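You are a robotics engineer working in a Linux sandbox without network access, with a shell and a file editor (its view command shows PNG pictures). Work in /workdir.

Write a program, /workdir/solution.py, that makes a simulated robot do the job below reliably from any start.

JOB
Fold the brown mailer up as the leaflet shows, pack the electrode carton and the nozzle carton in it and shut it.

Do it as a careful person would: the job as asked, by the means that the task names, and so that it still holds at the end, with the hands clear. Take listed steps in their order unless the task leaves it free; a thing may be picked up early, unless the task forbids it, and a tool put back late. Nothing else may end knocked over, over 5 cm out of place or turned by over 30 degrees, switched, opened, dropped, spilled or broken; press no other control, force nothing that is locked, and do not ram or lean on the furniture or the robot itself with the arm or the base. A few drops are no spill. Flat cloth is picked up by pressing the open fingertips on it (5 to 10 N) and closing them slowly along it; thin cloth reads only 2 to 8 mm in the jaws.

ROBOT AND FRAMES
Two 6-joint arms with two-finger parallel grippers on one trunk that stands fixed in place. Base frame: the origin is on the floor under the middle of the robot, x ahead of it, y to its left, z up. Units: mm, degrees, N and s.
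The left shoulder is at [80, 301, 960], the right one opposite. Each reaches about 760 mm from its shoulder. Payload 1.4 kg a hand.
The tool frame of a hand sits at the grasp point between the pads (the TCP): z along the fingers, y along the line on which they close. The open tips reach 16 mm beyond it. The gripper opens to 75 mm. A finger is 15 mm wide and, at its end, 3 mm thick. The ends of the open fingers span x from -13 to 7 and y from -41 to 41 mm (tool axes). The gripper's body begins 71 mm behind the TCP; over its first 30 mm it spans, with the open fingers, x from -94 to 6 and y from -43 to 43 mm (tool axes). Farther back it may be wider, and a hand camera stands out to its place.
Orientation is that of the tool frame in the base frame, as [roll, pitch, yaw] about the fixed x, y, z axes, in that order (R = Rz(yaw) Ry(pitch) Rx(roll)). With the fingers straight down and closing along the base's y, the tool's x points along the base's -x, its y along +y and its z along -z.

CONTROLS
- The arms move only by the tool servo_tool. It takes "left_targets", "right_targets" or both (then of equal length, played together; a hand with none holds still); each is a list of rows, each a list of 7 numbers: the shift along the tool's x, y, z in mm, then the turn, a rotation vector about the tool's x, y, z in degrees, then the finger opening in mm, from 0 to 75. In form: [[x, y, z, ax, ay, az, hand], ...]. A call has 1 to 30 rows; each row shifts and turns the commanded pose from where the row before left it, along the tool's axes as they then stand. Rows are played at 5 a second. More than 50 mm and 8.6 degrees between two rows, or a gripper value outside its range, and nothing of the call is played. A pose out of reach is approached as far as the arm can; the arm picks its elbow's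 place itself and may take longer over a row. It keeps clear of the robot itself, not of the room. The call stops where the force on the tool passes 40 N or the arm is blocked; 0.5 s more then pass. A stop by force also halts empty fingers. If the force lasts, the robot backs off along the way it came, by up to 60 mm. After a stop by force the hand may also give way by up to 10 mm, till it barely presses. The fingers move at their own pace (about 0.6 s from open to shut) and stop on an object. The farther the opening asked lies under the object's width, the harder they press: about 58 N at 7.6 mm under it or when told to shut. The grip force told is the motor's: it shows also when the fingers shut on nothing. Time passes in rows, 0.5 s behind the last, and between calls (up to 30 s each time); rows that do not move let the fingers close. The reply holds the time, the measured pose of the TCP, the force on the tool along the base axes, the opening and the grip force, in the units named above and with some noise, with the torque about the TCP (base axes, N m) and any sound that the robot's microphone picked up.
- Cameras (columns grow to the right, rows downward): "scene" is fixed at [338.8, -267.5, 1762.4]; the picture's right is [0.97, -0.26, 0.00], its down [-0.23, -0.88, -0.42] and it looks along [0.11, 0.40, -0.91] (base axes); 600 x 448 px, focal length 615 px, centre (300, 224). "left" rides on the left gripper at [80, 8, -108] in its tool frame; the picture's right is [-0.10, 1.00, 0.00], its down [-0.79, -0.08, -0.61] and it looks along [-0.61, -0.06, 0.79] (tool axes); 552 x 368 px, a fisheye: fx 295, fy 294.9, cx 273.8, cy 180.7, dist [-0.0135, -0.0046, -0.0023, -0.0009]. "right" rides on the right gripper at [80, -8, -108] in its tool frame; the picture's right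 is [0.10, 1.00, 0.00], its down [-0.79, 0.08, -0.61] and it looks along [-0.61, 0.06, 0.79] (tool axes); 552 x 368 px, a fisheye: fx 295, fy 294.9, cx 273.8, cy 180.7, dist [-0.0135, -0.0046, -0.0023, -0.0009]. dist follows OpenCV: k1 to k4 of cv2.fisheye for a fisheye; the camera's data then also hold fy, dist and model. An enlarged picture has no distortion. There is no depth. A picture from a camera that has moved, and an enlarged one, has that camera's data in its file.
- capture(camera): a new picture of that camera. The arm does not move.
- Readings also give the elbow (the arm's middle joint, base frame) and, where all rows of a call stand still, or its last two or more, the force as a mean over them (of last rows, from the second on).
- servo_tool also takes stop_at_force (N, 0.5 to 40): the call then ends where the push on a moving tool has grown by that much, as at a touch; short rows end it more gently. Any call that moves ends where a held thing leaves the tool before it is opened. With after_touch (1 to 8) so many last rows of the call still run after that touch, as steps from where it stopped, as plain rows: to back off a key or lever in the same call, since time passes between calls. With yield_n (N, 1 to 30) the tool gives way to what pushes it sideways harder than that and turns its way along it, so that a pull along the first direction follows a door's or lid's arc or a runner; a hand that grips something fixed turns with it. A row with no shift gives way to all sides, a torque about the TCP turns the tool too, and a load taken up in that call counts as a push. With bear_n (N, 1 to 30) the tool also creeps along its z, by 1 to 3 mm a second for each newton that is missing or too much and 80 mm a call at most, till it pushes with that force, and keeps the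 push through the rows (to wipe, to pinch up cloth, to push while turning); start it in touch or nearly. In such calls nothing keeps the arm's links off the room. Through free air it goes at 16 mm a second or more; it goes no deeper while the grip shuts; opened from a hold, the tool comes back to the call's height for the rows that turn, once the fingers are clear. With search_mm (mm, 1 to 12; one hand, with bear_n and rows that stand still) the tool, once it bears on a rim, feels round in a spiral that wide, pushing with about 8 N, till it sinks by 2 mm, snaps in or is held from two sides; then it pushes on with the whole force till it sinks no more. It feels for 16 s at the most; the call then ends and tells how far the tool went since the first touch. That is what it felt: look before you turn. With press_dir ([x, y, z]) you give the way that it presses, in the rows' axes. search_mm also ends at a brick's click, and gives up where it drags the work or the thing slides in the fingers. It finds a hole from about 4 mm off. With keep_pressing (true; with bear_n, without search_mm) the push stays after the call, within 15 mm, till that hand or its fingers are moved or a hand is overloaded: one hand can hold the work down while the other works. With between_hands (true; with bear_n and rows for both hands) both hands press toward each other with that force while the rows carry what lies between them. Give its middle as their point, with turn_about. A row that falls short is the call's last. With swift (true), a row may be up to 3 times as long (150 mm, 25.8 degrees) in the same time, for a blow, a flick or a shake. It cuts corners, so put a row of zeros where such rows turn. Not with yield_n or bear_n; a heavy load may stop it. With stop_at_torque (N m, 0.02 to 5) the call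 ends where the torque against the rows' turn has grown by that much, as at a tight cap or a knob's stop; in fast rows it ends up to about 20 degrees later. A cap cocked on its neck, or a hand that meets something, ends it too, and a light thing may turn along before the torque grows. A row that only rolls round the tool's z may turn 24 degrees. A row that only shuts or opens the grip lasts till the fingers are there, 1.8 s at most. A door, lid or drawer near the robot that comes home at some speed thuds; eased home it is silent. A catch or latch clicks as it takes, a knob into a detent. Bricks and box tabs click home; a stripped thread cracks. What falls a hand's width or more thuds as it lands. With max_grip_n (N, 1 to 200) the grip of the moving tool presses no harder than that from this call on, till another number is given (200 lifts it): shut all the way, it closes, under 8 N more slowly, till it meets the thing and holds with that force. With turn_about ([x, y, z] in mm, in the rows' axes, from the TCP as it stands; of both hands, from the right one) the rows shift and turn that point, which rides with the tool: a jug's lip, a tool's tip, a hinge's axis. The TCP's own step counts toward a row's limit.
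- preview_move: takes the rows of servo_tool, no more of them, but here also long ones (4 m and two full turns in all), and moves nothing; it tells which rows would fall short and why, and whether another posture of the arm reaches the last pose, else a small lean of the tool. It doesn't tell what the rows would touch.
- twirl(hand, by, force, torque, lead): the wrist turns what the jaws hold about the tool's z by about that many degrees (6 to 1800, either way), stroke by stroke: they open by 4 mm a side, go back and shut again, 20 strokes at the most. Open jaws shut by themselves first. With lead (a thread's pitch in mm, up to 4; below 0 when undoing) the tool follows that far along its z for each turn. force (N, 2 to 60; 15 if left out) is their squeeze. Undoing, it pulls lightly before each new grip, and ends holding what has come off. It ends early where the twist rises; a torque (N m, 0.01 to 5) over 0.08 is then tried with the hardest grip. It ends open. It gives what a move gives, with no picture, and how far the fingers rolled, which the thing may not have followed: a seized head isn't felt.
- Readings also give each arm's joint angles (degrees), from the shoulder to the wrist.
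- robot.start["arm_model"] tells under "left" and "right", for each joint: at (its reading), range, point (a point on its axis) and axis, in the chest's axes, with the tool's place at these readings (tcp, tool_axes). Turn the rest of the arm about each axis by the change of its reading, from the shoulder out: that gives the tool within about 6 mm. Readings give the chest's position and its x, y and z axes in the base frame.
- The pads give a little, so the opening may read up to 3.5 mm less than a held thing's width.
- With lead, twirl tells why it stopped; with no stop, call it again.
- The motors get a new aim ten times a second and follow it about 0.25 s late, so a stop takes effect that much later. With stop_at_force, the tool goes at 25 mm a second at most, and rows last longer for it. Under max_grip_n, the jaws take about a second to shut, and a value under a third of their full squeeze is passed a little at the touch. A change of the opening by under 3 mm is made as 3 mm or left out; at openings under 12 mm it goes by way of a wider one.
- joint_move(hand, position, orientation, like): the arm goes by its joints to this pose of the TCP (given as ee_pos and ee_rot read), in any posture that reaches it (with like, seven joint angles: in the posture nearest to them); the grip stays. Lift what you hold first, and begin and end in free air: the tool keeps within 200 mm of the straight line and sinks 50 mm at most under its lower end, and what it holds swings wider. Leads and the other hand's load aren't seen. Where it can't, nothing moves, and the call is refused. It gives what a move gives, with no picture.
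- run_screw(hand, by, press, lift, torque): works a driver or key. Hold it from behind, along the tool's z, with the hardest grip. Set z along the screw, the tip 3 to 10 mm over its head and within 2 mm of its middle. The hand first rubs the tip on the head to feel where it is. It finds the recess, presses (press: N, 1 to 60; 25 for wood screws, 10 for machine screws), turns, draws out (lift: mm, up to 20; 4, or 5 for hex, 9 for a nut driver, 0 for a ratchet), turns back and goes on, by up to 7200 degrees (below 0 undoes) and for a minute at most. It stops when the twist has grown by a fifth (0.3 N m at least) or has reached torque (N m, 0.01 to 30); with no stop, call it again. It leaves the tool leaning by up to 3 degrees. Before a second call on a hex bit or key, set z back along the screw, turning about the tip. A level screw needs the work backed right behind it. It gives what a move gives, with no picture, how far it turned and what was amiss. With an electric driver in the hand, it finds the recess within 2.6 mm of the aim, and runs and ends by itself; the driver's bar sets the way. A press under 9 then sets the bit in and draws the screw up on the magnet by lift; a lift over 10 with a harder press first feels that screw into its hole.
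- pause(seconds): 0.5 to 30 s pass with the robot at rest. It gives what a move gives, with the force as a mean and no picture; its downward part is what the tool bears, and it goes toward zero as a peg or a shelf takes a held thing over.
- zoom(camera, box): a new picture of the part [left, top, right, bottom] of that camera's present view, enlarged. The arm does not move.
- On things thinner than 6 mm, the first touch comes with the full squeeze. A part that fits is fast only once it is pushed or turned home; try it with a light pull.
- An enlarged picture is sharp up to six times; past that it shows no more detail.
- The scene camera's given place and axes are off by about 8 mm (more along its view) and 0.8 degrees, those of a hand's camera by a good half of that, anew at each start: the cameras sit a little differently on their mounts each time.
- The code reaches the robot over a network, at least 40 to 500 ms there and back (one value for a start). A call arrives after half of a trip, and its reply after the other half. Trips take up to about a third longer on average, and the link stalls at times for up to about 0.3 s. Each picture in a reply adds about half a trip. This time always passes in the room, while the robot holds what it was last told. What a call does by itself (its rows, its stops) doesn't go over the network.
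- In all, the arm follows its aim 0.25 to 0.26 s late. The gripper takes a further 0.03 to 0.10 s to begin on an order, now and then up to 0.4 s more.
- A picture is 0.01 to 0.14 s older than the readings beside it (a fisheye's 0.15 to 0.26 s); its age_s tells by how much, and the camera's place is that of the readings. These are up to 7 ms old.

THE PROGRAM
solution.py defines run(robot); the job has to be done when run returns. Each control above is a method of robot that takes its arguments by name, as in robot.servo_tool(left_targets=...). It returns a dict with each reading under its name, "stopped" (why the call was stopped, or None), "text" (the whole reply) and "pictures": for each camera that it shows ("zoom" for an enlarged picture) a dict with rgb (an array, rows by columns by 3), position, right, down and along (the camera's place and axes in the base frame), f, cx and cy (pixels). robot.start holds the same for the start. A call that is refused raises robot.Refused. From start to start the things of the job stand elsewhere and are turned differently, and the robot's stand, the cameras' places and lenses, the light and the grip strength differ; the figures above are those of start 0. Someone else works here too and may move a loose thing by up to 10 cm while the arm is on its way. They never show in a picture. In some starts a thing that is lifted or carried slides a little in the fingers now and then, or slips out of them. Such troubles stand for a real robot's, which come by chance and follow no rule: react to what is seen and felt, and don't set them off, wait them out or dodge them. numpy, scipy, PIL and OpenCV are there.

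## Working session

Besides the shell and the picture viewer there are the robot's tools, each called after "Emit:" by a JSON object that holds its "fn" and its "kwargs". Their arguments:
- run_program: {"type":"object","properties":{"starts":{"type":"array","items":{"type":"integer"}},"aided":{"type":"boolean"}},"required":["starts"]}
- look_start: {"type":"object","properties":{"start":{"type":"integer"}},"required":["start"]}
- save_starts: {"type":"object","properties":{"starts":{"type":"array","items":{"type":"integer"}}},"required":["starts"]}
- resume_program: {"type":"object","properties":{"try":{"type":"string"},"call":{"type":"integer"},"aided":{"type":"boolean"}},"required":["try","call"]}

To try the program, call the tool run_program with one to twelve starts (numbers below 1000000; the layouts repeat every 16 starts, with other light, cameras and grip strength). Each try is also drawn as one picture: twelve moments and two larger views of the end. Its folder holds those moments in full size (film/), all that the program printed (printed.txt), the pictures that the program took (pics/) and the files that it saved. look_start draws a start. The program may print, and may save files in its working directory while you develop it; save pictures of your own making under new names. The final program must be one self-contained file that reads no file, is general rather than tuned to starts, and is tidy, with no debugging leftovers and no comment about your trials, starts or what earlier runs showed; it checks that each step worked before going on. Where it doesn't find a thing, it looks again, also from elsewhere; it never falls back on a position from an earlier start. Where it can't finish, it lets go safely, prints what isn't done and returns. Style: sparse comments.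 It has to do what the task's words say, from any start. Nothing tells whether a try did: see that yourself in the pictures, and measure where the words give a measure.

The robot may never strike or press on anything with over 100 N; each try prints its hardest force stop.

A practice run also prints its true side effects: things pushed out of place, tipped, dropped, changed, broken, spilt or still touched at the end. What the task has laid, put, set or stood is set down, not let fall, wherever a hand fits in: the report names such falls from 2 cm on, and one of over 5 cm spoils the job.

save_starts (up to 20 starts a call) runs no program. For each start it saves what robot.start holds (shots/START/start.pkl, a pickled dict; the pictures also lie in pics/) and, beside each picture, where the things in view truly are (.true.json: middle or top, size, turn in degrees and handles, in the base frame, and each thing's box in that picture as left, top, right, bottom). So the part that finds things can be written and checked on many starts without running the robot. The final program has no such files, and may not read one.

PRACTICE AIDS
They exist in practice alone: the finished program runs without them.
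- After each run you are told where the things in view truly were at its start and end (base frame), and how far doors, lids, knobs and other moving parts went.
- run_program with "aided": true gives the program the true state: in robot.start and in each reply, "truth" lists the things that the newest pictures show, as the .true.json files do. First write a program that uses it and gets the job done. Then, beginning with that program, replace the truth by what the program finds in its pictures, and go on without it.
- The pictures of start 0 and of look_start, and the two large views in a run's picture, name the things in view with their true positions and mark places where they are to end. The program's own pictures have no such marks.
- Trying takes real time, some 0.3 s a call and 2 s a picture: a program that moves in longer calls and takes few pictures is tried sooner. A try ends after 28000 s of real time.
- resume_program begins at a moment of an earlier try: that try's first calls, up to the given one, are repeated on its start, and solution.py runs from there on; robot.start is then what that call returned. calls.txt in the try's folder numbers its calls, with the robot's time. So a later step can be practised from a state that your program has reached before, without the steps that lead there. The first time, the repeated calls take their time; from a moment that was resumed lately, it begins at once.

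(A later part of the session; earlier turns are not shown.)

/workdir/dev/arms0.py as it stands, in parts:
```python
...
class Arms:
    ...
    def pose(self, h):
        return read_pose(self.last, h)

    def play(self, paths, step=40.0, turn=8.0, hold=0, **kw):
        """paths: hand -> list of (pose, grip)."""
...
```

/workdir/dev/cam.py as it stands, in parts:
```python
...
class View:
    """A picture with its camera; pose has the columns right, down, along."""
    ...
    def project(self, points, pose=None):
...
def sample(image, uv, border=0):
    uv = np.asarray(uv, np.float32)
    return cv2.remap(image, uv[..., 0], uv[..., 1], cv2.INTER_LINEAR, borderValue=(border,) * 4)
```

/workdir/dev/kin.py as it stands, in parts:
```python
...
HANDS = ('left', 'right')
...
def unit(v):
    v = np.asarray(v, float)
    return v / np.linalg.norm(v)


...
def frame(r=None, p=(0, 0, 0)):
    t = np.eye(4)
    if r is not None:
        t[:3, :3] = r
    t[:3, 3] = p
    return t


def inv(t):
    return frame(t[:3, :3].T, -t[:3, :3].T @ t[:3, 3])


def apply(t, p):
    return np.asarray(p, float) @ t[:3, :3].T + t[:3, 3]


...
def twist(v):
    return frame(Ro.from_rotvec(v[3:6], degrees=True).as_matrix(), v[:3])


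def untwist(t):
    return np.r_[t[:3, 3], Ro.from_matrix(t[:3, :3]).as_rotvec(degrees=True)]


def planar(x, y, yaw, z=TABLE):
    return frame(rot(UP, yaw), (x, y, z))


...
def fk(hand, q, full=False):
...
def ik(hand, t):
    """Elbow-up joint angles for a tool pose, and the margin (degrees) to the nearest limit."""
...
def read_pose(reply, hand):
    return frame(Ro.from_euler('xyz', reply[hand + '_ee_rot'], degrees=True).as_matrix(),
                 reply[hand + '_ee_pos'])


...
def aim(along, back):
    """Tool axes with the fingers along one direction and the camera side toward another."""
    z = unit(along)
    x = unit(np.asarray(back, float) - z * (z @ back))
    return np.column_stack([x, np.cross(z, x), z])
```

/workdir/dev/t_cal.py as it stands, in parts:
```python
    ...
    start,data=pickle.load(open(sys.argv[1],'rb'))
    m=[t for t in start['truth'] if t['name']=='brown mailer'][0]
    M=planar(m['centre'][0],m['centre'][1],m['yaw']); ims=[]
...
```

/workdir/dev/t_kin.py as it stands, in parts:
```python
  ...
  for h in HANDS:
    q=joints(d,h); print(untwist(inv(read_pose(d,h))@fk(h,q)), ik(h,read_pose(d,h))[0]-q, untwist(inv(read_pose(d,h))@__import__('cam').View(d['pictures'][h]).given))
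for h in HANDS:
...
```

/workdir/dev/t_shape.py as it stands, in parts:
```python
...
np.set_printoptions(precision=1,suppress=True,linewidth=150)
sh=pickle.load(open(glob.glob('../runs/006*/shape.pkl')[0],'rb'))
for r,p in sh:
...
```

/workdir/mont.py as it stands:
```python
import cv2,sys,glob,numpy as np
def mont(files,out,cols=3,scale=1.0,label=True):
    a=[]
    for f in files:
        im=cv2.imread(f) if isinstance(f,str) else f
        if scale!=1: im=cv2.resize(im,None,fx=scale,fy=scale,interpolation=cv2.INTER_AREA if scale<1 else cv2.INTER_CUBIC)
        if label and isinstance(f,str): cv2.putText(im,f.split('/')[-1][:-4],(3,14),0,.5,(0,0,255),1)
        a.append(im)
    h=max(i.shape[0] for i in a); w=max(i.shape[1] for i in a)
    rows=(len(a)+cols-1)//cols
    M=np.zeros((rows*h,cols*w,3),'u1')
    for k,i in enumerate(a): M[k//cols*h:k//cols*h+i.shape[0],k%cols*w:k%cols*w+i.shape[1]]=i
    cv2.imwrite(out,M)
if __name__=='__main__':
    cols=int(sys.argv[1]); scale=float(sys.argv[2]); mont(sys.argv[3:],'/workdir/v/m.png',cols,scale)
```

```bash
cd /workdir/dev; cat > calib0.py <<'E'
import pickle,sys
from blank import *
from scipy.optimize import least_squares
B0=frame(None,(400,0,740))
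def solve(D,h):
    qs=[ik(h,read_pose(d['r'],h))[0] for d in D]
    C=[inv(read_pose(d['r'],h))@d['given'] for d in D]
    def res(x):
        P=x.reshape(-1,6); out=[]
        for d,q,c in zip(D,qs,C):
            T=B0@twist(P[2])@inv(B0)@fk(h,q+P[0])@c@twist(P[1]); tip=inv(c)
            out.append(untwist(inv(T@tip)@d['true']@tip)*[1,1,1,3,3,3])
        return np.r_[np.ravel(out),P[0]*.5,P[1]*[.15,.15,.15,1,1,1],P[2]*[.15,.15,.15,.7,.7,.7]]
    P=least_squares(res,np.zeros(18)).x.reshape(3,6)
    return dict(dq=P[0],base=B0@twist(P[2])@inv(B0),mount=twist(P[1]))
if __name__=='__main__':
    data=pickle.load(open(sys.argv[1]+'.fit','rb'))
    cal={h:solve([d for d in data if d['h']==h],h) for h in HANDS}
    for h in HANDS: print(cal[h]['dq'].round(2),untwist(cal[h]['mount']).round(2))
    pickle.dump(cal,open(sys.argv[2],'wb'))
E
python3 calib0.py ../runs/006*/cal.pkl cal14.pkl; python3 calib0.py ../runs/005*/cal.pkl cal4.pkl
cat > arms1.py <<'E'
from arms0 import *
import pickle
np.set_printoptions(precision=1,suppress=True,linewidth=170)
class Arms1(Arms):
    def __init__(self,robot,cal):
        super().__init__(robot); self.cal=cal
        self.grip={h:robot.start[h+'_grip_width'] for h in HANDS}
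    def true(self,h,T=None):
        c=self.cal[h]; return c['base']@fk(h,ik(h,self.pose(h) if T is None else T)[0]+c['dq'])
    def nominal(self,h,T):
        c=self.cal[h]; q,m=ik(h,inv(c['base'])@T)
        if m<1: print('UNREACHABLE',h,T[:3,3],q,m)
        return fk(h,q-c['dq'])
    def run(self,paths,**kw):
        return self.play({h:[(self.nominal(h,T),g) for T,g in p] for h,p in paths.items()},**kw)
    def to(self,h,T,g=None,**kw):
        return self.run({h:[(T,self.grip[h] if g is None else g)]},**kw)
def angles(r):
    return {t['name'][13:].replace('left ','L').replace('right ','R').replace(' wall','').replace(' ','_'):round(t['now']) for t in r['truth'] if 'now' in t}
def mailer(r):
    m=[t for t in r['truth'] if t['name']=='brown mailer']
    return (m[0]['centre'],m[0]['yaw'],m[0]['tilt']) if m else None
def tipat(R,p,x=-3.0,y=0.0):
    return frame(R,np.asarray(p,float)-R@np.array([x,y,16.0]))
E
cd ..; cat > solution.py <<'E'
import sys; sys.path.insert(0,'/workdir/dev')
from arms1 import *
def run(robot):
    A=Arms1(robot,pickle.load(open('/workdir/dev/cal14.pkl','rb')))
    M=planar(374,60,-85.6)
    sc=View(pickle.load(open('/workdir/shots/14/start.pkl','rb'))['pictures']['scene'])
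    def zoom(p,w=80):
        u,v=sc.project(np.array(p,float)); return robot.zoom(camera='scene',box=[int(u-w),int(v-w*.75),int(u+w),int(v+w*.75)])
    h='right'; shape=[]
    p=np.array([480,-200,930.]); view=unit(p-sc.pose[:3,3]); z=unit(np.array([1,.2,0])-view*(view@[1,.2,0]))
    for back,g in ((view,75),(view,0),(np.cross(view,z),0)):
        r=A.to(h,frame(aim(z,back),p),g,hold=2)
        shape.append((A.true(h),zoom(p-50*z,70)['pictures']['zoom']))
    pickle.dump(shape,open('shape.pkl','wb'))
    Rm=M[:3,:3]
    def P(x,y,z): return apply(M,(x,y,z))
    def ori(d,b): return aim(Rm@d,Rm@b)
    RL=ori([.35,.1,-1],[-1,-.3,0]); RR=ori([-.35,0,-1],[1,0,0])
    A.run({'left':[(tipat(RL,P(-20,0,60)),60)],'right':[(tipat(RR,P(230,0,60)),0)]},hold=1)
    for z in (10,6,3,0,-3,-6,-9):
        r=A.to('left',tipat(RL,P(-20,0,z)),hold=3); print('L',z,apply(inv(M)@A.true('left'),(-3,0,16)),r['left_mean force'])
    for z in (8,4,2,0,-2):
        r=A.to('right',tipat(RR,P(230,30,z)),hold=3); print('R',z,apply(inv(M)@A.true('right'),(-3,0,16)),r['right_mean force'])
    def rep(tag,pic=True):
        r=A.last; q=zoom(P(120,0,30),110) if pic else r
        print(tag,apply(inv(M)@A.true('right'),(-3,0,16)),r.get('right_mean force'),mailer(q),{k:v for k,v in angles(q).items() if v})
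    A.to('right',tipat(RR,P(214,30,-1)),hold=3); rep('edge')
    for x,z in ((212,2),(211,8),(208,16),(200,30),(185,45)):
        A.to('right',tipat(RR,P(x,30,z)),hold=3,step=4); rep((x,z),z in (16,45))
    r=robot.capture(camera='right')
E
```

```text
[-1.02  0.02  0.79  1.57 -1.38 -0.23] [ 4.52 -2.06  0.43  0.04  0.21 -0.04]
[ 0.16  1.05 -0.51 -1.6   0.17  1.3 ] [-0.9   3.81 -6.88  0.12 -0.07  0.41]
[-0.8   0.16  0.64 -1.37 -2.22  1.01] [-1.08  5.84  4.29 -0.06 -0.17 -0.38]
[ 0.12  0.52  0.12 -0.13  0.76 -2.25] [ 0.77  1.55 -2.7   0.36  0.39 -0.47]
```

Emit:
{"fn": "resume_program", "kwargs": {"try": "006_start14", "call": 1, "aided": true}}

```text
start 14: the program ran to its end; ended at 42 s after 29 calls; force stops 0; side effects: none; picture: runs/007_start14/film.png
truly, at the start (base frame, mm): brown mailer middle [374.0, 60.0, 741.0], turned -86.0 degrees; electrode carton middle [340.0, 415.0, 748.0], turned 61.0 degrees; brown mailer inside top [378.0, 61.0, 743.0], turned -86.0 degrees; nozzle carton middle [440.0, -198.0, 748.0], turned 62.0 degrees; brown mailer left wall top middle [362.0, 211.0, 741.0], turned to -0.0 degrees (shut 90.0, open 0.0); brown mailer left outer wall middle [365.0, 178.0, 741.0], turned to -0.0 degrees (shut 90.0, open 0.0); brown mailer right front ear middle [303.0, -53.0, 741.0], turned to -0.0 degrees (shut 90.0, open 0.0); brown mailer left inner wall middle [360.0, 243.0, 741.0], turned to -0.0 degrees (shut 90.0, open 0.0); brown mailer left front ear middle [286.0, 161.0, 741.0], turned to -0.0 degrees (shut 90.0, open 0.0); brown mailer left back ear middle [445.0, 174.0, 741.0], turned to 0.0 degrees (shut 90.0, open 0.0); brown mailer front wall middle [293.0, 54.0, 741.0], turned to 0.0 degrees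 (shut 90.0, open 0.0); brown mailer right outer wall middle [383.0, -57.0, 741.0], turned to -0.0 degrees (shut 90.0, open 0.0); brown mailer right wall top middle [385.0, -90.0, 741.0], turned to -0.0 degrees (shut 90.0, open 0.0); brown mailer right inner wall middle [388.0, -122.0, 741.0], turned to -0.0 degrees (shut 90.0, open 0.0); brown mailer back wall middle [455.0, 67.0, 741.0], turned to -0.0 degrees (shut 90.0, open 0.0); brown mailer left lid wing middle [526.0, 171.0, 741.0], turned to 0.0 degrees (shut 90.0, open 0.0)
truly, at the end (base frame, mm): brown mailer middle [374.0, 60.0, 741.0], turned -86.0 degrees; electrode carton middle [340.0, 415.0, 748.0], turned 61.0 degrees; brown mailer inside top [378.0, 61.0, 743.0], turned -86.0 degrees; nozzle carton middle [440.0, -198.0, 748.0], turned 62.0 degrees; brown mailer left outer wall middle [365.0, 178.0, 741.0], turned to -0.0 degrees (shut 90.0, open 0.0); brown mailer left front ear middle [286.0, 161.0, 741.0], turned to -0.0 degrees (shut 90.0, open 0.0); brown mailer left wall top middle [362.0, 211.0, 741.0], turned to -0.0 degrees (shut 90.0, open 0.0); brown mailer left back ear middle [445.0, 174.0, 741.0], turned to 0.0 degrees (shut 90.0, open 0.0); brown mailer left inner wall middle [360.0, 243.0, 741.0], turned to -0.0 degrees (shut 90.0, open 0.0); brown mailer front wall middle [293.0, 54.0, 741.0], turned to 0.0 degrees (shut 90.0, open 0.0); brown mailer back wall middle [455.0, 67.0, 741.0], turned to -0.0 degrees (shut 90.0, open 0.0); brown mailer left lid wing middle [526.0, 171.0, 741.0], turned to 0.0 degrees (shut 90.0, open 0.0); brown mailer lid middle [534.0, 73.0, 741.0], turned to -0.0 degrees (shut 90.0, open 0.0); brown mailer right front ear middle [303.0, -53.0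, 741.0], turned to -0.0 degrees (shut 90.0, open 0.0); brown mailer right outer wall middle [383.0, -57.0, 741.0], turned to -0.0 degrees (shut 90.0, open 0.0); brown mailer right back ear middle [461.0, -41.0, 741.0], turned to 0.0 degrees (shut 90.0, open 0.0)
truly, parts that move: brown mailer left wall top turns from 90 (shut) to 0 (open) degrees: -0 at the start, -0 to -0 on the way, -0 at the end; brown mailer left outer wall turns from 90 (shut) to 0 (open) degrees: -0 at the start, -0 to -0 on the way, -0 at the end; brown mailer right front ear turns from 90 (shut) to 0 (open) degrees: -0 at the start, -0 to -0 on the way, -0 at the end; brown mailer left inner wall turns from 90 (shut) to 0 (open) degrees: -0 at the start, -0 to -0 on the way, -0 at the end; brown mailer left front ear turns from 90 (shut) to 0 (open) degrees: -0 at the start, -0 to -0 on the way, -0 at the end; brown mailer left back ear turns from 90 (shut) to 0 (open) degrees: 0 at the start, 0 to 0 on the way, 0 at the end; brown mailer front wall turns from 90 (shut) to 0 (open) degrees: 0 at the start, 0 to 0 on the way, 0 at the end; brown mailer right outer wall turns from 90 (shut) to 0 (open) degrees: -0 at the start, -0 to -0 on the way, -0 at the end
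UNREACHABLE right [ 480. -200.  930.] [  14.9   37.8  152.5 -112.5   89.5  -16.1] -24.48406176000981
UNREACHABLE right [ 480. -200.  930.] [  14.9   37.8  152.5 -112.5   89.5  -16.1] -24.48406176000981
UNREACHABLE right [ 480. -200.  930.] [  21.    54.2  145.  -121.5   95.5 -107.4] -33.48424823788996
L 10 [-77.2 -13.7  35.8] [0.29, -0.17, 1.08]
L 6 [-77.6 -14.5  31.3] [-0.01, 0.17, 1.09]
L 3 [-78.4 -14.4  28.7] [0.15, -0.18, 0.88]
L 0 [-77.8 -14.8  25.5] [0.23, 0.2, 0.83]
L -3 [-78.2 -14.9  21.7] [-0.73, 0.43, 1.01]
L -6 [-78.5 -15.2  19.1] [-0.38, 0.21, 1.05]
L -9 [-77.8 -14.4  16.8] [-0.28, 0.06, 1.25]
R 8 [165.8   7.2 179. ] [2.11, -0.62, -1.18]
R 4 [161.9   6.9 178.4] [2.26, -1.15, -0.62]
R 2 [160.7   6.5 177.7] [1.93, -0.85, -0.85]
R 0 [159.    7.  176.9] [1.68, -0.86, -0.64]
R -2 [157.    6.7 175.8] [1.57, -1.01, 0.02]
edge [150.9   8.2 189.8] [1.06, -0.69, -1.3] ([374.0, 60.0, 741.0], -86.0, 0) {}
(212, 2) [152.2   8.6 192.8] [0.29, 0.56, -1.33] ([374.0, 60.0, 741.0], -86.0, 0) {}
(211, 8) [157.4   7.9 195.6] [0.01, 0.75, -1.23] ([374.0, 60.0, 741.0], -86.0, 0) {}
(208, 16) [163.5   8.  201.7] [-1.88, 1.16, -0.3] ([374.0, 60.0, 741.0], -86.0, 0) {}
(200, 30) [173.4   8.6 215.1] [-2.11, 1.11, 0.52] ([374.0, 60.0, 741.0], -86.0, 0) {}
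(185, 45) [180.2   8.8 233.6] [-1.52, 1.03, -0.12] ([374.0, 60.0, 741.0], -86.0, 0) {}
```

```bash
cd /workdir; python3 mont.py 3 1 runs/007*/pics/*zoom.png
```

```text
(no output)
```

View /workdir/v/m.png

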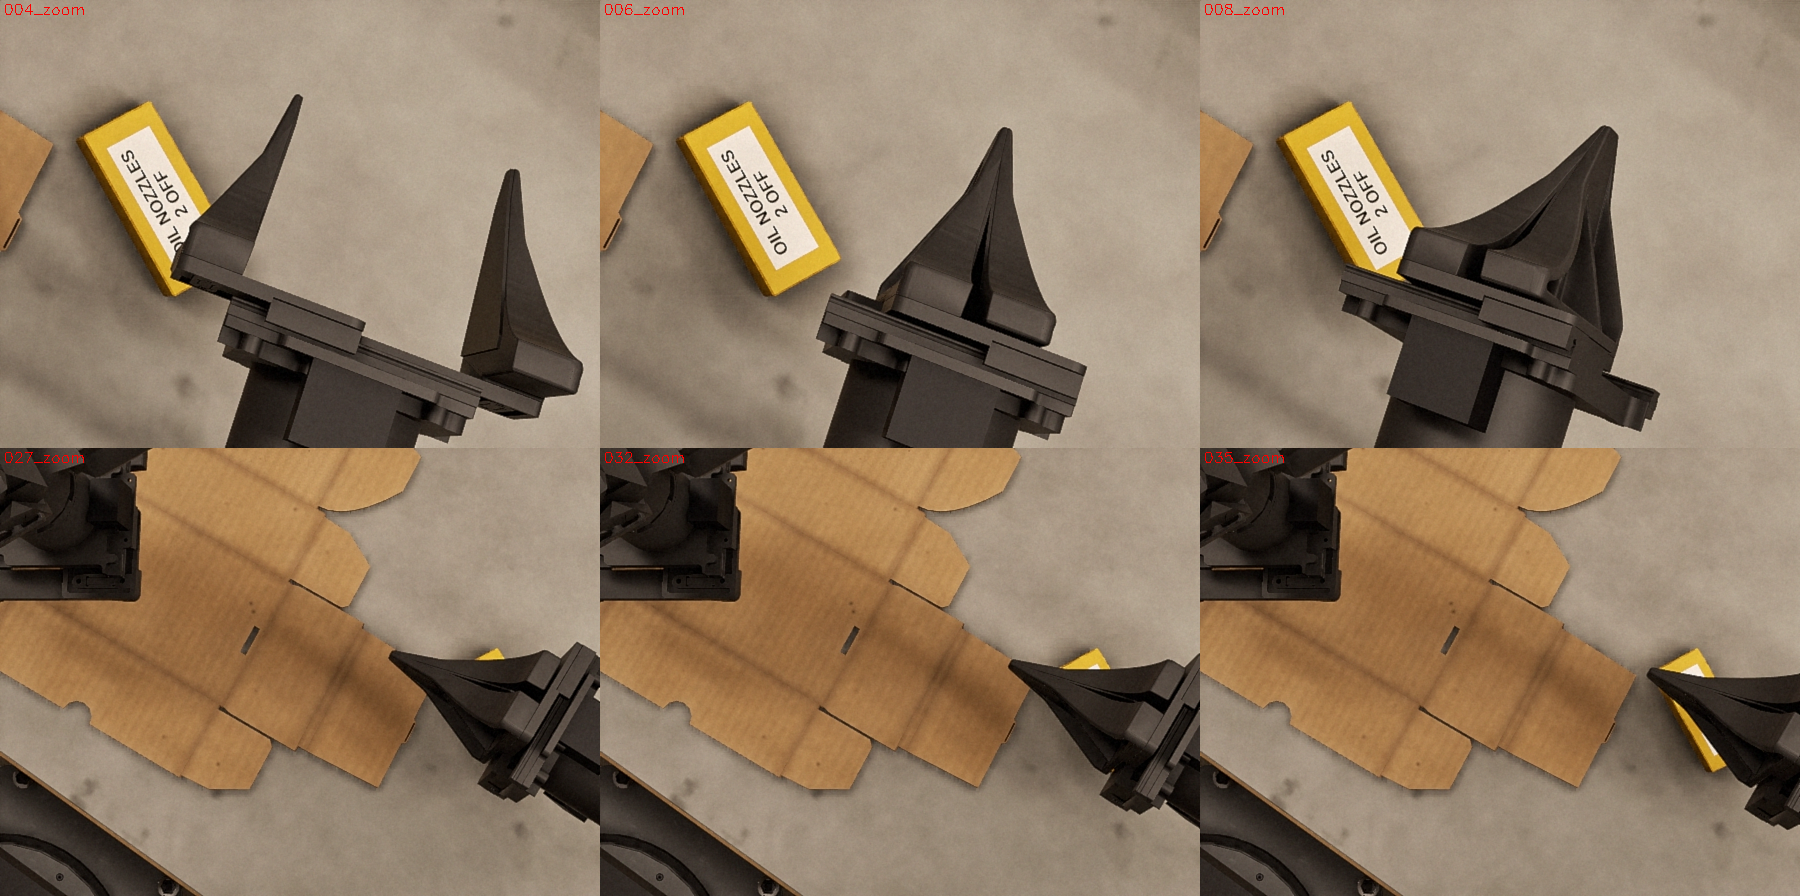

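```bash
cd /workdir/dev; cat > arms1.py <<'E'
from arms0 import *
import pickle
np.set_printoptions(precision=1,suppress=True,linewidth=170)
STD={'stopped','text','t','truth','pictures','chest position','chest axes'}
class Arms1(Arms):
    def __init__(self,robot,cal):
        super().__init__(robot); self.cal=cal
        self.grip={h:robot.start[h+'_grip_width'] for h in HANDS}
    def true(self,h,T=None):
        c=self.cal[h]; return c['base']@fk(h,ik(h,self.pose(h) if T is None else T)[0]+c['dq'])
    def nominal(self,h,T):
        c=self.cal[h]; q,m=ik(h,inv(c['base'])@T); q=q-c['dq']
        if m<2: raise Exception(f'UNREACHABLE {h} {T[:3,3]} {q} {m}')
        return fk(h,q)
    def notes(self):
        x=[k+(': '+str(v) if v not in (None,True,'') else '') for k,v in self.last.items() if k not in STD and not k.startswith(('left_','right_')) and 'joints allow' not in k]
        if x: print('NOTE',x)
    def run(self,paths,**kw):
        r=self.play({h:[(self.nominal(h,T),g) for T,g in p] for h,p in paths.items()},**kw); self.notes(); return r
    def to(self,h,T,g=None,**kw):
        return self.run({h:[(T,self.grip[h] if g is None else g)]},**kw)
    def travel(self,goals,**kw):
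        qs={h:(ik(h,self.cmd[h])[0],ik(h,self.nominal(h,T))[0]) for h,(T,g) in goals.items()}
        for n in range(1,60):
            ps={h:[fk(h,a+(b-a)*i/n) for i in range(n+1)] for h,(a,b) in qs.items()}
            d=np.array([untwist(inv(a)@b) for p in ps.values() for a,b in zip(p,p[1:])])
            if np.linalg.norm(d[:,:3],axis=1).max()<48 and np.linalg.norm(d[:,3:],axis=1).max()<8.3: break
        r=self.play({h:[(T,goals[h][1]) for T in p[1:]] for h,p in ps.items()},step=49,turn=8.5,**kw); self.notes(); return r
def angles(r):
    return {t['name'][13:].replace('left ','L').replace('right ','R').replace(' wall','').replace(' ','_'):round(t['now']) for t in r['truth'] if 'now' in t}
def mailer(r):
    m=[t for t in r['truth'] if t['name']=='brown mailer']
    return (m[0]['centre'],m[0]['yaw'],m[0]['tilt']) if m else None
def tipat(R,p,x=-3.0,y=0.0):
    return frame(R,np.asarray(p,float)-R@np.array([x,y,16.0]))
E
cat > dry.py <<'E'
import sys,pickle,importlib.util,os,collections
sys.path.insert(0,'/workdir/dev')
from kin import *
class Fake:
    class Refused(Exception): pass
    def __init__(s,start):
        s.start=pickle.load(open(f'/workdir/shots/{start}/start.pkl','rb')); s.start['truth']=[]
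        s.T={h:read_pose(s.start,h) for h in HANDS}; s.g={h:75 for h in HANDS}; s.t=0; s.n=0; s.log=[]
    def reply(s):
        r={'stopped':None,'text':'','t':s.t,'truth':[],'pictures':{}}; s.n+=1
        for h in HANDS:
            r[h+'_ee_pos']=s.T[h][:3,3]; r[h+'_ee_rot']=Ro.from_matrix(s.T[h][:3,:3]).as_euler('xyz',degrees=True)
            r[h+'_mean force']=r[h+'_ft_force']=[0,0,0]; r[h+'_grip_width']=s.g[h]; r[h+'_grasp_force']=0
        return r
    def servo_tool(s,left_targets=None,right_targets=None,**k):
        rows={'left':left_targets,'right':right_targets}
        for i in range(len(left_targets or right_targets)):
            s.t+=.2
            for h in HANDS:
                if rows[h]:
                    row=np.array(rows[h][i]); assert np.linalg.norm(row[:3])<=50 and np.linalg.norm(row[3:6])<=8.6
                    s.T[h]=s.T[h]@twist(row[:6]); s.g[h]=row[6]; q,m=ik(h,s.T[h])
                    if m<0.5: print('DRY: limit',h,s.n,i,q.round(),round(m,1))
            s.log.append((s.n,dict(s.T),dict(s.g)))
        s.t+=.7
        return s.reply()
    def pause(s,seconds): s.t+=seconds; return s.reply()
    def capture(s,camera): r=s.reply(); r['pictures']={camera:s.start['pictures'][camera]}; return r
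    def zoom(s,camera,box): r=s.reply(); r['pictures']={'zoom':s.start['pictures'][camera]}; return r
if __name__=='__main__':
    spec=importlib.util.spec_from_file_location('sol','/workdir/solution.py'); m=importlib.util.module_from_spec(spec); spec.loader.exec_module(m)
    os.chdir('/tmp'); f=Fake(int(sys.argv[1])); m.run(f); print('calls',f.n,'time',round(f.t))
E
cd ..; python3 - <<'E'
s=open('solution.py').read()
s=s.replace("p=np.array([480,-200,930.])","p=np.array([620,-260,930.])")
s=s.replace("r=A.to(h,frame(aim(z,back),p),g,hold=2)","r=A.travel({h:(frame(aim(z,back),p),g)},hold=2)")
s=s.replace("((view,75),(view,0),(np.cross(view,z),0))","((view,75),(np.cross(view,z),0))")
s=s.replace("A.run({'left':[(tipat(RL,P(-20,0,60)),60)],'right':[(tipat(RR,P(230,0,60)),0)]},hold=1)","A.travel({'left':(tipat(RL,P(-20,0,60)),60),'right':(tipat(RR,P(230,0,60)),0)},hold=1)")
open('solution.py','w').write(s)
E
python3 dev/dry.py 14 | tail -22; grep -n "" runs/007*/calls.txt | head -12
```

```text
1:1 2.8 s servo_tool
2:2 6.1 s servo_tool
3:3 6.2 s zoom
4:4 7.9 s servo_tool
5:5 8.1 s zoom
6:6 9.6 s servo_tool
7:7 9.7 s zoom
8:8 12.8 s servo_tool
9:9 14.4 s servo_tool
10:10 15.9 s servo_tool
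11:11 17.3 s servo_tool
12:12 18.8 s servo_toolTraceback (most recent call last):
  File "/workdir/dev/dry.py", line 32, in <module>
    os.chdir('/tmp'); f=Fake(int(sys.argv[1])); m.run(f); print('calls',f.n,'time',round(f.t))
                                                ~~~~~^^^
  File "/workdir/solution.py", line 12, in run
    r=A.travel({h:(frame(aim(z,back),p),g)},hold=2)
  File "/workdir/dev/arms1.py", line 23, in travel
    qs={h:(ik(h,self.cmd[h])[0],ik(h,self.nominal(h,T))[0]) for h,(T,g) in goals.items()}
                                     ~~~~~~~~~~~~^^^^^
  File "/workdir/dev/arms1.py", line 13, in nominal
    if m<2: raise Exception(f'UNREACHABLE {h} {T[:3,3]} {q} {m}')
            ^^^^^^^^^^^^^^^^^^^^^^^^^^^^^^^^^^^^^^^^^^^^^^^^^^^^^
Exception: UNREACHABLE right [ 620. -260.  930.] [  0.3  52.3 117.2 -97.9  71.9 -17.6] -11.491664603378979
```

```bash
cd /workdir; python3 - <<'E'
s=open('solution.py').read()
s=s.replace("p=np.array([620,-260,930.])","p=np.array([520,60,930.])").replace("z=unit(np.array([1,.2,0])-view*(view@[1,.2,0]))","z=unit([.75,.65,-.15])")
open('solution.py','w').write(s)
E
python3 dev/dry.py 14 | tail -22
```

```text
L 10 [-20.   0.  10.] [0, 0, 0]
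L 6 [-20.   0.   6.] [0, 0, 0]
L 3 [-20.   0.   3.] [0, 0, 0]
L 0 [-20.   0.   0.] [0, 0, 0]
L -3 [-20.   0.  -3.] [0, 0, 0]
L -6 [-20.   0.  -6.] [0, 0, 0]
L -9 [-20.   0.  -9.] [0, 0, 0]
R 8 [230.  30.   8.] [0, 0, 0]
R 4 [230.  30.   4.] [0, 0, 0]
R 2 [230.  30.   2.] [0, 0, 0]
R 0 [230.  30.   0.] [0, 0, 0]
R -2 [230.  30.  -2.] [0, 0, 0]
edge [214.  30.  -1.] [0, 0, 0] None {}
(212, 2) [212.  30.   2.] [0, 0, 0] None {}
(211, 8) [211.  30.   8.] [0, 0, 0] None {}
(208, 16) [208.  30.  16.] [0, 0, 0] None {}
(200, 30) [200.  30.  30.] [0, 0, 0] None {}
(185, 45) [185.  30.  45.] [0, 0, 0] None {}
calls 27 time 40
```

```bash
cd /workdir; cat > solution.py <<'E'
import sys; sys.path.insert(0,'/workdir/dev')
from arms1 import *
def run(robot):
    A=Arms1(robot,pickle.load(open('/workdir/dev/cal14.pkl','rb')))
    M=planar(374,60,-85.6)
    sc=View(pickle.load(open('/workdir/shots/14/start.pkl','rb'))['pictures']['scene'])
    def zoom(p,w=80):
        u,v=sc.project(np.array(p,float)); return robot.zoom(camera='scene',box=[int(u-w),int(v-w*.75),int(u+w),int(v+w*.75)])
    h='right'; shape=[]
    p=np.array([520,60,930.]); view=unit(p-sc.pose[:3,3]); z=unit([.75,.65,-.15])
    for back,g in ((view,75),(np.cross(view,z),0)):
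        r=A.travel({h:(frame(aim(z,back),p),g)},hold=2)
        shape.append((A.true(h),zoom(p-50*z,70)['pictures']['zoom']))
    pickle.dump(shape,open('shape.pkl','wb'))
    Rm=M[:3,:3]
    def P(x,y,z): return apply(M,(x,y,z))
    def ori(d,b): return aim(Rm@d,Rm@b)
    RL=ori([.35,0,-1],[-1,0,0]); RR=ori([-.7,0,-1],[0,-1,0])
    yy=40.5*np.sign(RR[:,1]@Rm[:,0])
    def TR(x,y,z): return tipat(RR,P(x,y,z),y=yy)
    def tr(): return apply(inv(M)@A.true('right'),(-3,yy,16))
    A.travel({'right':(TR(222,-25,60),75)})
    A.travel({'left':(tipat(RL,P(-20,0,60)),60)},hold=1)
    for z in (10,6,3,0,-3,-6,-9):
        r=A.to('left',tipat(RL,P(-20,0,z),x=7),hold=3); print('L',z,apply(inv(M)@A.true('left'),(7,0,16)),r['left_mean force'])
    for z in (8,4,2,0,-2):
        r=A.to('right',TR(222,-25,z),hold=3); print('R',z,tr(),r['right_mean force'])
    def rep(tag,pic=True):
        r=A.last; q=zoom(P(120,0,30),110) if pic else r
        print(tag,tr(),r.get('right_mean force'),mailer(q),{k:v for k,v in angles(q).items() if v})
    A.to('right',TR(211,-25,-1),hold=3); rep('edge')
    for x,z in ((210,2),(208,8),(203,16),(195,25),(180,35)):
        A.to('right',TR(x,-25,z),hold=3,step=4); rep((x,z),z in (8,35))
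    r=robot.capture(camera='right')
E
python3 dev/dry.py 14 | tail -2
```

```text
(180, 35) [180. -25.  35.] [0, 0, 0] None {}
calls 28 time 44
```

Emit:
{"fn": "resume_program", "kwargs": {"try": "006_start14", "call": 1, "aided": true}}

```text
start 14: the program ran to its end; ended at 48 s after 28 calls; force stops 0; side effects: sp box is still touched; picture: runs/008_start14/film.png
truly, at the start (base frame, mm): brown mailer middle [374.0, 60.0, 741.0], turned -86.0 degrees; electrode carton middle [340.0, 415.0, 748.0], turned 61.0 degrees; brown mailer inside top [378.0, 61.0, 743.0], turned -86.0 degrees; nozzle carton middle [440.0, -198.0, 748.0], turned 62.0 degrees; brown mailer left wall top middle [362.0, 211.0, 741.0], turned to -0.0 degrees (shut 90.0, open 0.0); brown mailer left outer wall middle [365.0, 178.0, 741.0], turned to -0.0 degrees (shut 90.0, open 0.0); brown mailer right front ear middle [303.0, -53.0, 741.0], turned to -0.0 degrees (shut 90.0, open 0.0); brown mailer left inner wall middle [360.0, 243.0, 741.0], turned to -0.0 degrees (shut 90.0, open 0.0); brown mailer left front ear middle [286.0, 161.0, 741.0], turned to -0.0 degrees (shut 90.0, open 0.0); brown mailer left back ear middle [445.0, 174.0, 741.0], turned to 0.0 degrees (shut 90.0, open 0.0); brown mailer front wall middle [293.0, 54.0, 741.0], turned to 0.0 degrees (shut 90.0, open 0.0); brown mailer right outer wall middle [383.0, -57.0, 741.0], turned to -0.0 degrees (shut 90.0, open 0.0); brown mailer right wall top middle [385.0, -90.0, 741.0], turned to -0.0 degrees (shut 90.0, open 0.0); brown mailer right inner wall middle [388.0, -122.0, 741.0], turned to -0.0 degrees (shut 90.0, open 0.0); brown mailer back wall middle [455.0, 67.0, 741.0],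 turned to -0.0 degrees (shut 90.0, open 0.0); brown mailer left lid wing middle [526.0, 171.0, 741.0], turned to 0.0 degrees (shut 90.0, open 0.0)
truly, at the end (base frame, mm): brown mailer middle [374.0, 60.0, 741.0], turned -86.0 degrees; electrode carton middle [340.0, 415.0, 748.0], turned 61.0 degrees; brown mailer inside top [378.0, 61.0, 743.0], turned -86.0 degrees; nozzle carton middle [440.0, -198.0, 748.0], turned 62.0 degrees; brown mailer right wall top middle [386.0, -90.0, 742.0], turned to -0.0 degrees (shut 90.0, open 0.0); brown mailer right inner wall middle [388.0, -122.0, 742.0], turned to -0.0 degrees (shut 90.0, open 0.0); brown mailer back wall middle [455.0, 67.0, 741.0], turned to 0.0 degrees (shut 90.0, open 0.0); brown mailer front wall middle [293.0, 54.0, 741.0], turned to 0.0 degrees (shut 90.0, open 0.0); brown mailer right outer wall middle [383.0, -57.0, 741.0], turned to 0.0 degrees (shut 90.0, open 0.0); brown mailer left outer wall middle [365.0, 178.0, 741.0], turned to 0.0 degrees (shut 90.0, open 0.0); brown mailer right front ear middle [303.0, -53.0, 742.0], turned to 0.0 degrees (shut 90.0, open 0.0); brown mailer left back ear middle [445.0, 174.0, 741.0], turned to 0.0 degrees (shut 90.0, open 0.0); brown mailer left front ear middle [286.0, 161.0, 742.0], turned to 0.0 degrees (shut 90.0, open 0.0); brown mailer left wall top middle [362.0, 211.0, 742.0], turned to -0.0 degrees (shut 90.0, open 0.0); brown mailer right back ear middle [462.0, -41.0, 742.0], turned to 0.0 degrees (shut 90.0, open 0.0); brown mailer lid middle [534.0, 73.0, 742.0], turned to -0.0 degrees (shut 90.0, open 0.0)
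truly, parts that move: brown mailer left wall top turns from 90 (shut) to 0 (open) degrees: -0 at the start, -0 to -0 on the way, -0 at the end; brown mailer left outer wall turns from 90 (shut) to 0 (open) degrees: -0 at the start, -0 to -0 on the way, 0 at the end; brown mailer right front ear turns from 90 (shut) to 0 (open) degrees: -0 at the start, -0 to -0 on the way, 0 at the end; brown mailer left inner wall turns from 90 (shut) to 0 (open) degrees: -0 at the start, -0 to -0 on the way, -0 at the end; brown mailer left front ear turns from 90 (shut) to 0 (open) degrees: -0 at the start, -0 to -0 on the way, 0 at the end; brown mailer left back ear turns from 90 (shut) to 0 (open) degrees: 0 at the start, 0 to 0 on the way, 0 at the end; brown mailer front wall turns from 90 (shut) to 0 (open) degrees: 0 at the start, 0 to 0 on the way, 0 at the end; brown mailer right outer wall turns from 90 (shut) to 0 (open) degrees: -0 at the start, -0 to -0 on the way, 0 at the end
L 10 [-18.7   0.5  11.8] [-0.92, 0.95, 0.8]
L 6 [-18.1  -0.2   7.9] [-0.18, 0.49, 1.17]
L 3 [-18.1  -0.1   5.6] [-0.64, 0.6, 1.03]
L 0 [-18.3  -0.1   3.3] [-0.33, 0.76, 3.95]
L -3 [-18.3  -0.5   2.4] [-0.68, 1.0, 10.0]
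L -6 [-18.5  -0.6   1.6] [-1.35, 2.25, 17.46]
L -9 [-18.3  -0.8   1.1] [-3.83, 4.2, 22.35]
R 8 [222.3 -23.   11.3] [0.22, 0.32, 0.84]
R 4 [221.5 -23.6   6.5] [-1.59, -0.1, 1.26]
R 2 [221.5 -23.4   4.6] [-1.03, -0.04, 0.71]
R 0 [221.7 -23.7   2.8] [0.16, -0.12, 1.09]
R -2 [221.4 -23.4   0.3] [-0.71, -0.08, 1.29]
edge [210.4 -24.5   1.1] [-0.13, -0.22, -0.32] ([374.0, 60.0, 741.0], -86.0, 0) {}
(210, 2) [209.  -24.    3.2] [1.61, -0.06, -0.74] ([374.0, 60.0, 741.0], -86.0, 0) {}
(208, 8) [207.1 -23.6   9.3] [0.34, -0.22, -1.54] ([374.0, 60.0, 741.0], -86.0, 0) {}
(203, 16) [201.8 -23.9  17.9] [0.28, -0.12, -1.51] ([374.0, 60.0, 741.0], -86.0, 0) {}
(195, 25) [194.1 -23.9  26.3] [0.13, -0.41, -1.09] ([374.0, 60.0, 741.0], -86.0, 0) {}
(180, 35) [178.9 -23.3  36.3] [1.77, 0.02, -1.19] ([374.0, 60.0, 741.0], -86.0, 0) {}
```

```bash
cd /workdir; python3 mont.py 3 1 runs/008*/pics/*zoom.png $(ls runs/008*/pics/*right.png | tail -1)
```

```text
(no output)
```

View /workdir/v/m.png

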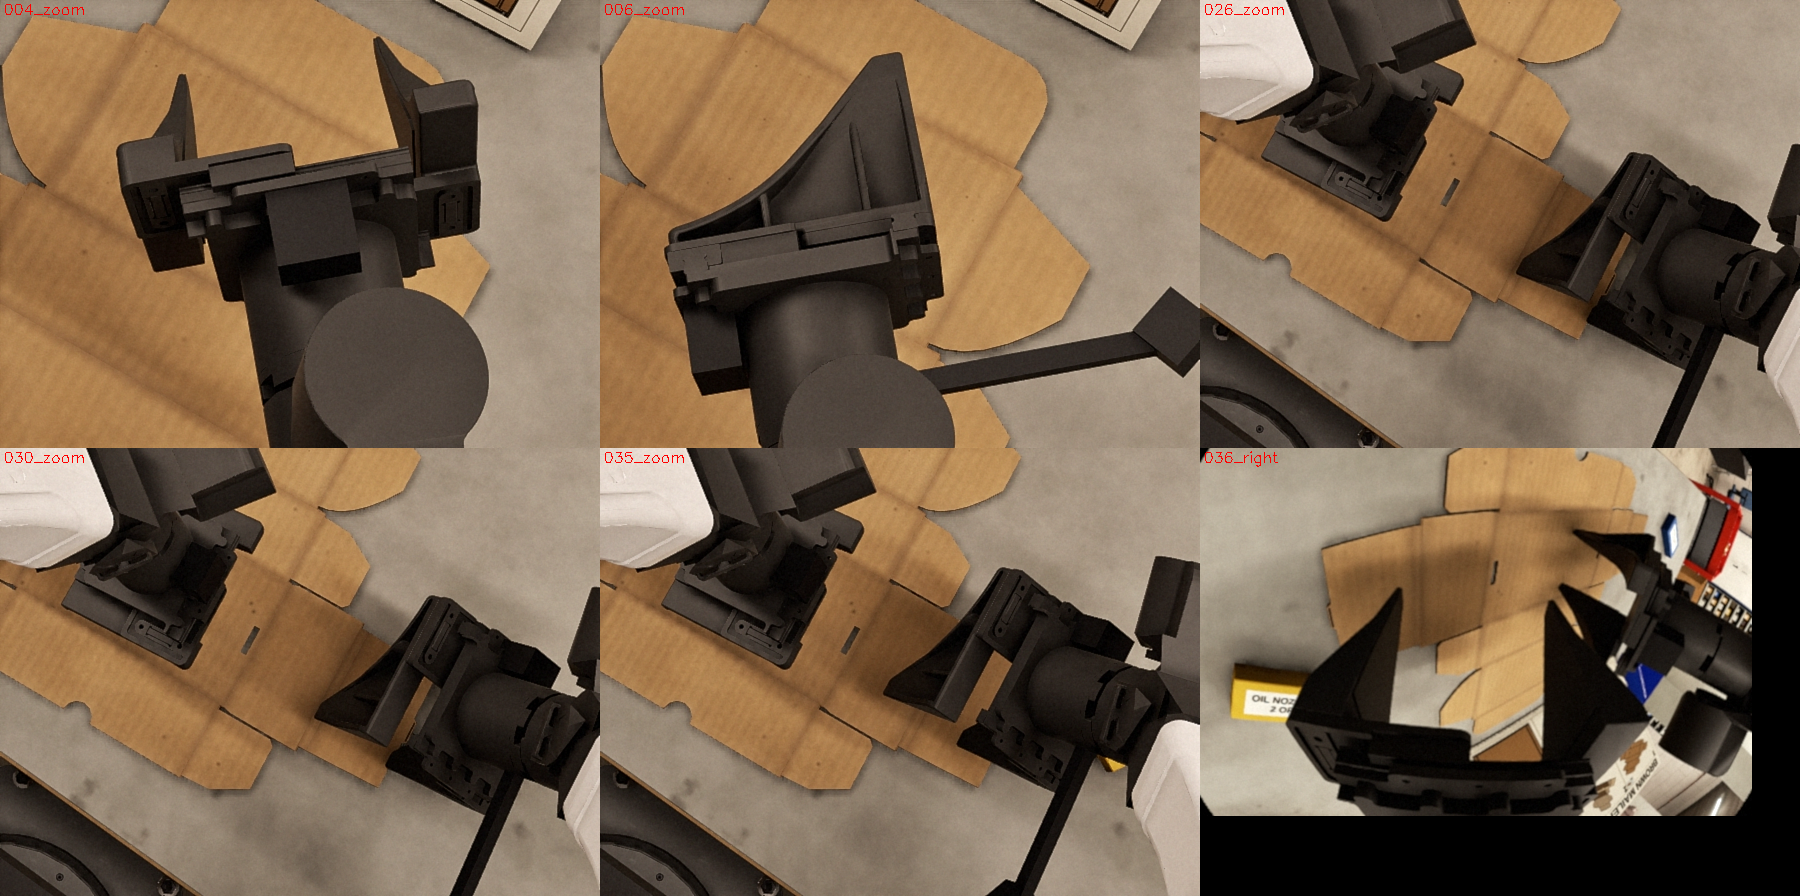

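```bash
cd /workdir/dev; cat > t_shape.py <<'E'
import pickle,sys,glob
sys.path.insert(0,'/workdir')
from blank import *
from mont import mont
sh=pickle.load(open(glob.glob('../runs/008*/shape.pkl')[0],'rb'))
T,p=sh[1]; v=View(p); S=4
X,Z=np.meshgrid(np.arange(-130,110,1/S),np.arange(40,-150,-1/S))
im=sample(v.rgb,v.project(apply(T,np.stack([X,0*X,Z],-1))))[:,:,::-1].copy()
im=(255*(im/255.)**.6).astype('u1')
for x in range(-130,110,10): cv2.line(im,((x+130)*S,0),((x+130)*S,999),(255,0,0) if x%50 else (0,0,255),1)
for z in range(40,-150,-10): cv2.line(im,(0,(40-z)*S),(999,(40-z)*S),(255,0,0) if z%50 else (0,0,255),1)
print(apply(inv(T),v.pose[:3,3]))
cv2.imwrite('../v/m.png',im)
E
python3 t_shape.py
```

```text
[  -5.6725081  -774.68832409 -371.76282939]
```

View /workdir/v/m.png

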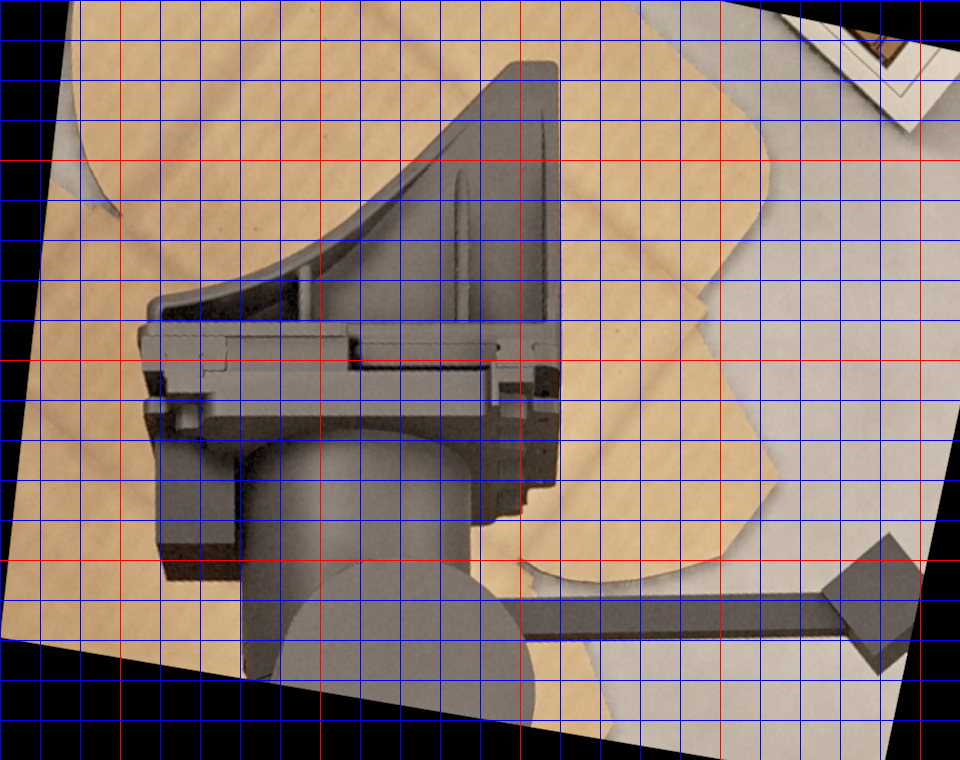

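```bash
cd /workdir; cat > dev/exp.py <<'E'
from arms1 import *
class Exp:
    def __init__(s,robot,M=planar(374,60,-85.6),start=14):
        s.robot=robot; s.A=Arms1(robot,pickle.load(open(f'/workdir/dev/cal{start}.pkl','rb'))); s.M=M
        s.sc=View(pickle.load(open(f'/workdir/shots/{start}/start.pkl','rb'))['pictures']['scene']); s.off={h:np.array([0,0,16.]) for h in HANDS}; s.R={}
    def zoom(s,p=(0,0,30),w=130):
        u,v=s.sc.project(apply(s.M,p)); return s.robot.zoom(camera='scene',box=[int(u-w),int(v-w*.75),int(u+w),int(v+w*.75)])
    def ori(s,h,d,b,x=0.,lower=None):
        R=aim(d,b); s.R[h]=R; y=0 if lower is None else -lower*np.sign(R[2,1]); s.off[h]=np.array([x,y,16.])
    def T(s,h,p): return s.M@frame(s.R[h],np.array(p,float)-s.R[h]@s.off[h])
    def at(s,h): return apply(inv(s.M)@s.A.true(h),s.off[h])
    def travel(s,h,p,g): s.A.travel({h:(s.T(h,p),g)})
    def path(s,h,ps,g=None,**k): s.A.run({h:[(s.T(h,p),s.A.grip[h] if g is None else g) for p in ps]},**k)
    def rep(s,tag,h,pic=None):
        r=s.A.last; q=r if pic is None else s.zoom() if pic=='z' else s.robot.capture(camera=pic)
        print(tag,s.at(h),np.array(r.get(h+'_mean force',r[h+'_ft_force']))@s.M[:3,:3],mailer(q),{k:v for k,v in angles(q).items() if v})
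E
cat > solution.py <<'E'
import sys; sys.path.insert(0,'/workdir/dev')
from exp import *
def run(robot):
    E=Exp(robot); L,R=HANDS
    E.zoom()
    E.ori(L,[.5,0,-1],[-1,0,0],x=6); E.travel(L,(-55,20,50),30); E.path(L,[(-55,20,8),(-55,20,-5)],hold=3); E.rep('hold',L)
    E.ori(R,[0,.7,-1],[1,0,0],lower=37.5); E.travel(R,(50,-122,50),75)
    for z in (3,0,-2,-4): E.path(R,[(50,-122,z)],hold=3); E.rep(z,R)
    E.path(R,[(50,-107,-3)],hold=3,step=5); E.rep('edge',R)
    def arc(a,r): return (50,-51.5-r*np.cos(np.radians(a)),1.5+r*np.sin(np.radians(a)))
    E.path(R,[arc(3,55)],hold=3); E.rep('3',R)
    E.path(R,[arc(10,54)],hold=3); E.rep('10',R)
    E.path(R,[arc(20,52)],hold=3); E.rep('20',R,R)
    for top in (45,90,120):
        E.path(R,[arc(a,48) for a in range(30,top+1,15)],hold=3); E.rep(top,R)
        E.path(R,[arc(a,48) for a in range(top,14,-15)],hold=3); E.rep('back',R,R if top>50 else None)
    E.A.last=robot.pause(seconds=10); E.rep('10s',R,'z')
E
python3 dev/dry.py 14 | tail -2
```

```text
10s [ 50.  -97.9  13.9] [0. 0. 0.] None {}
calls 23 time 45
```

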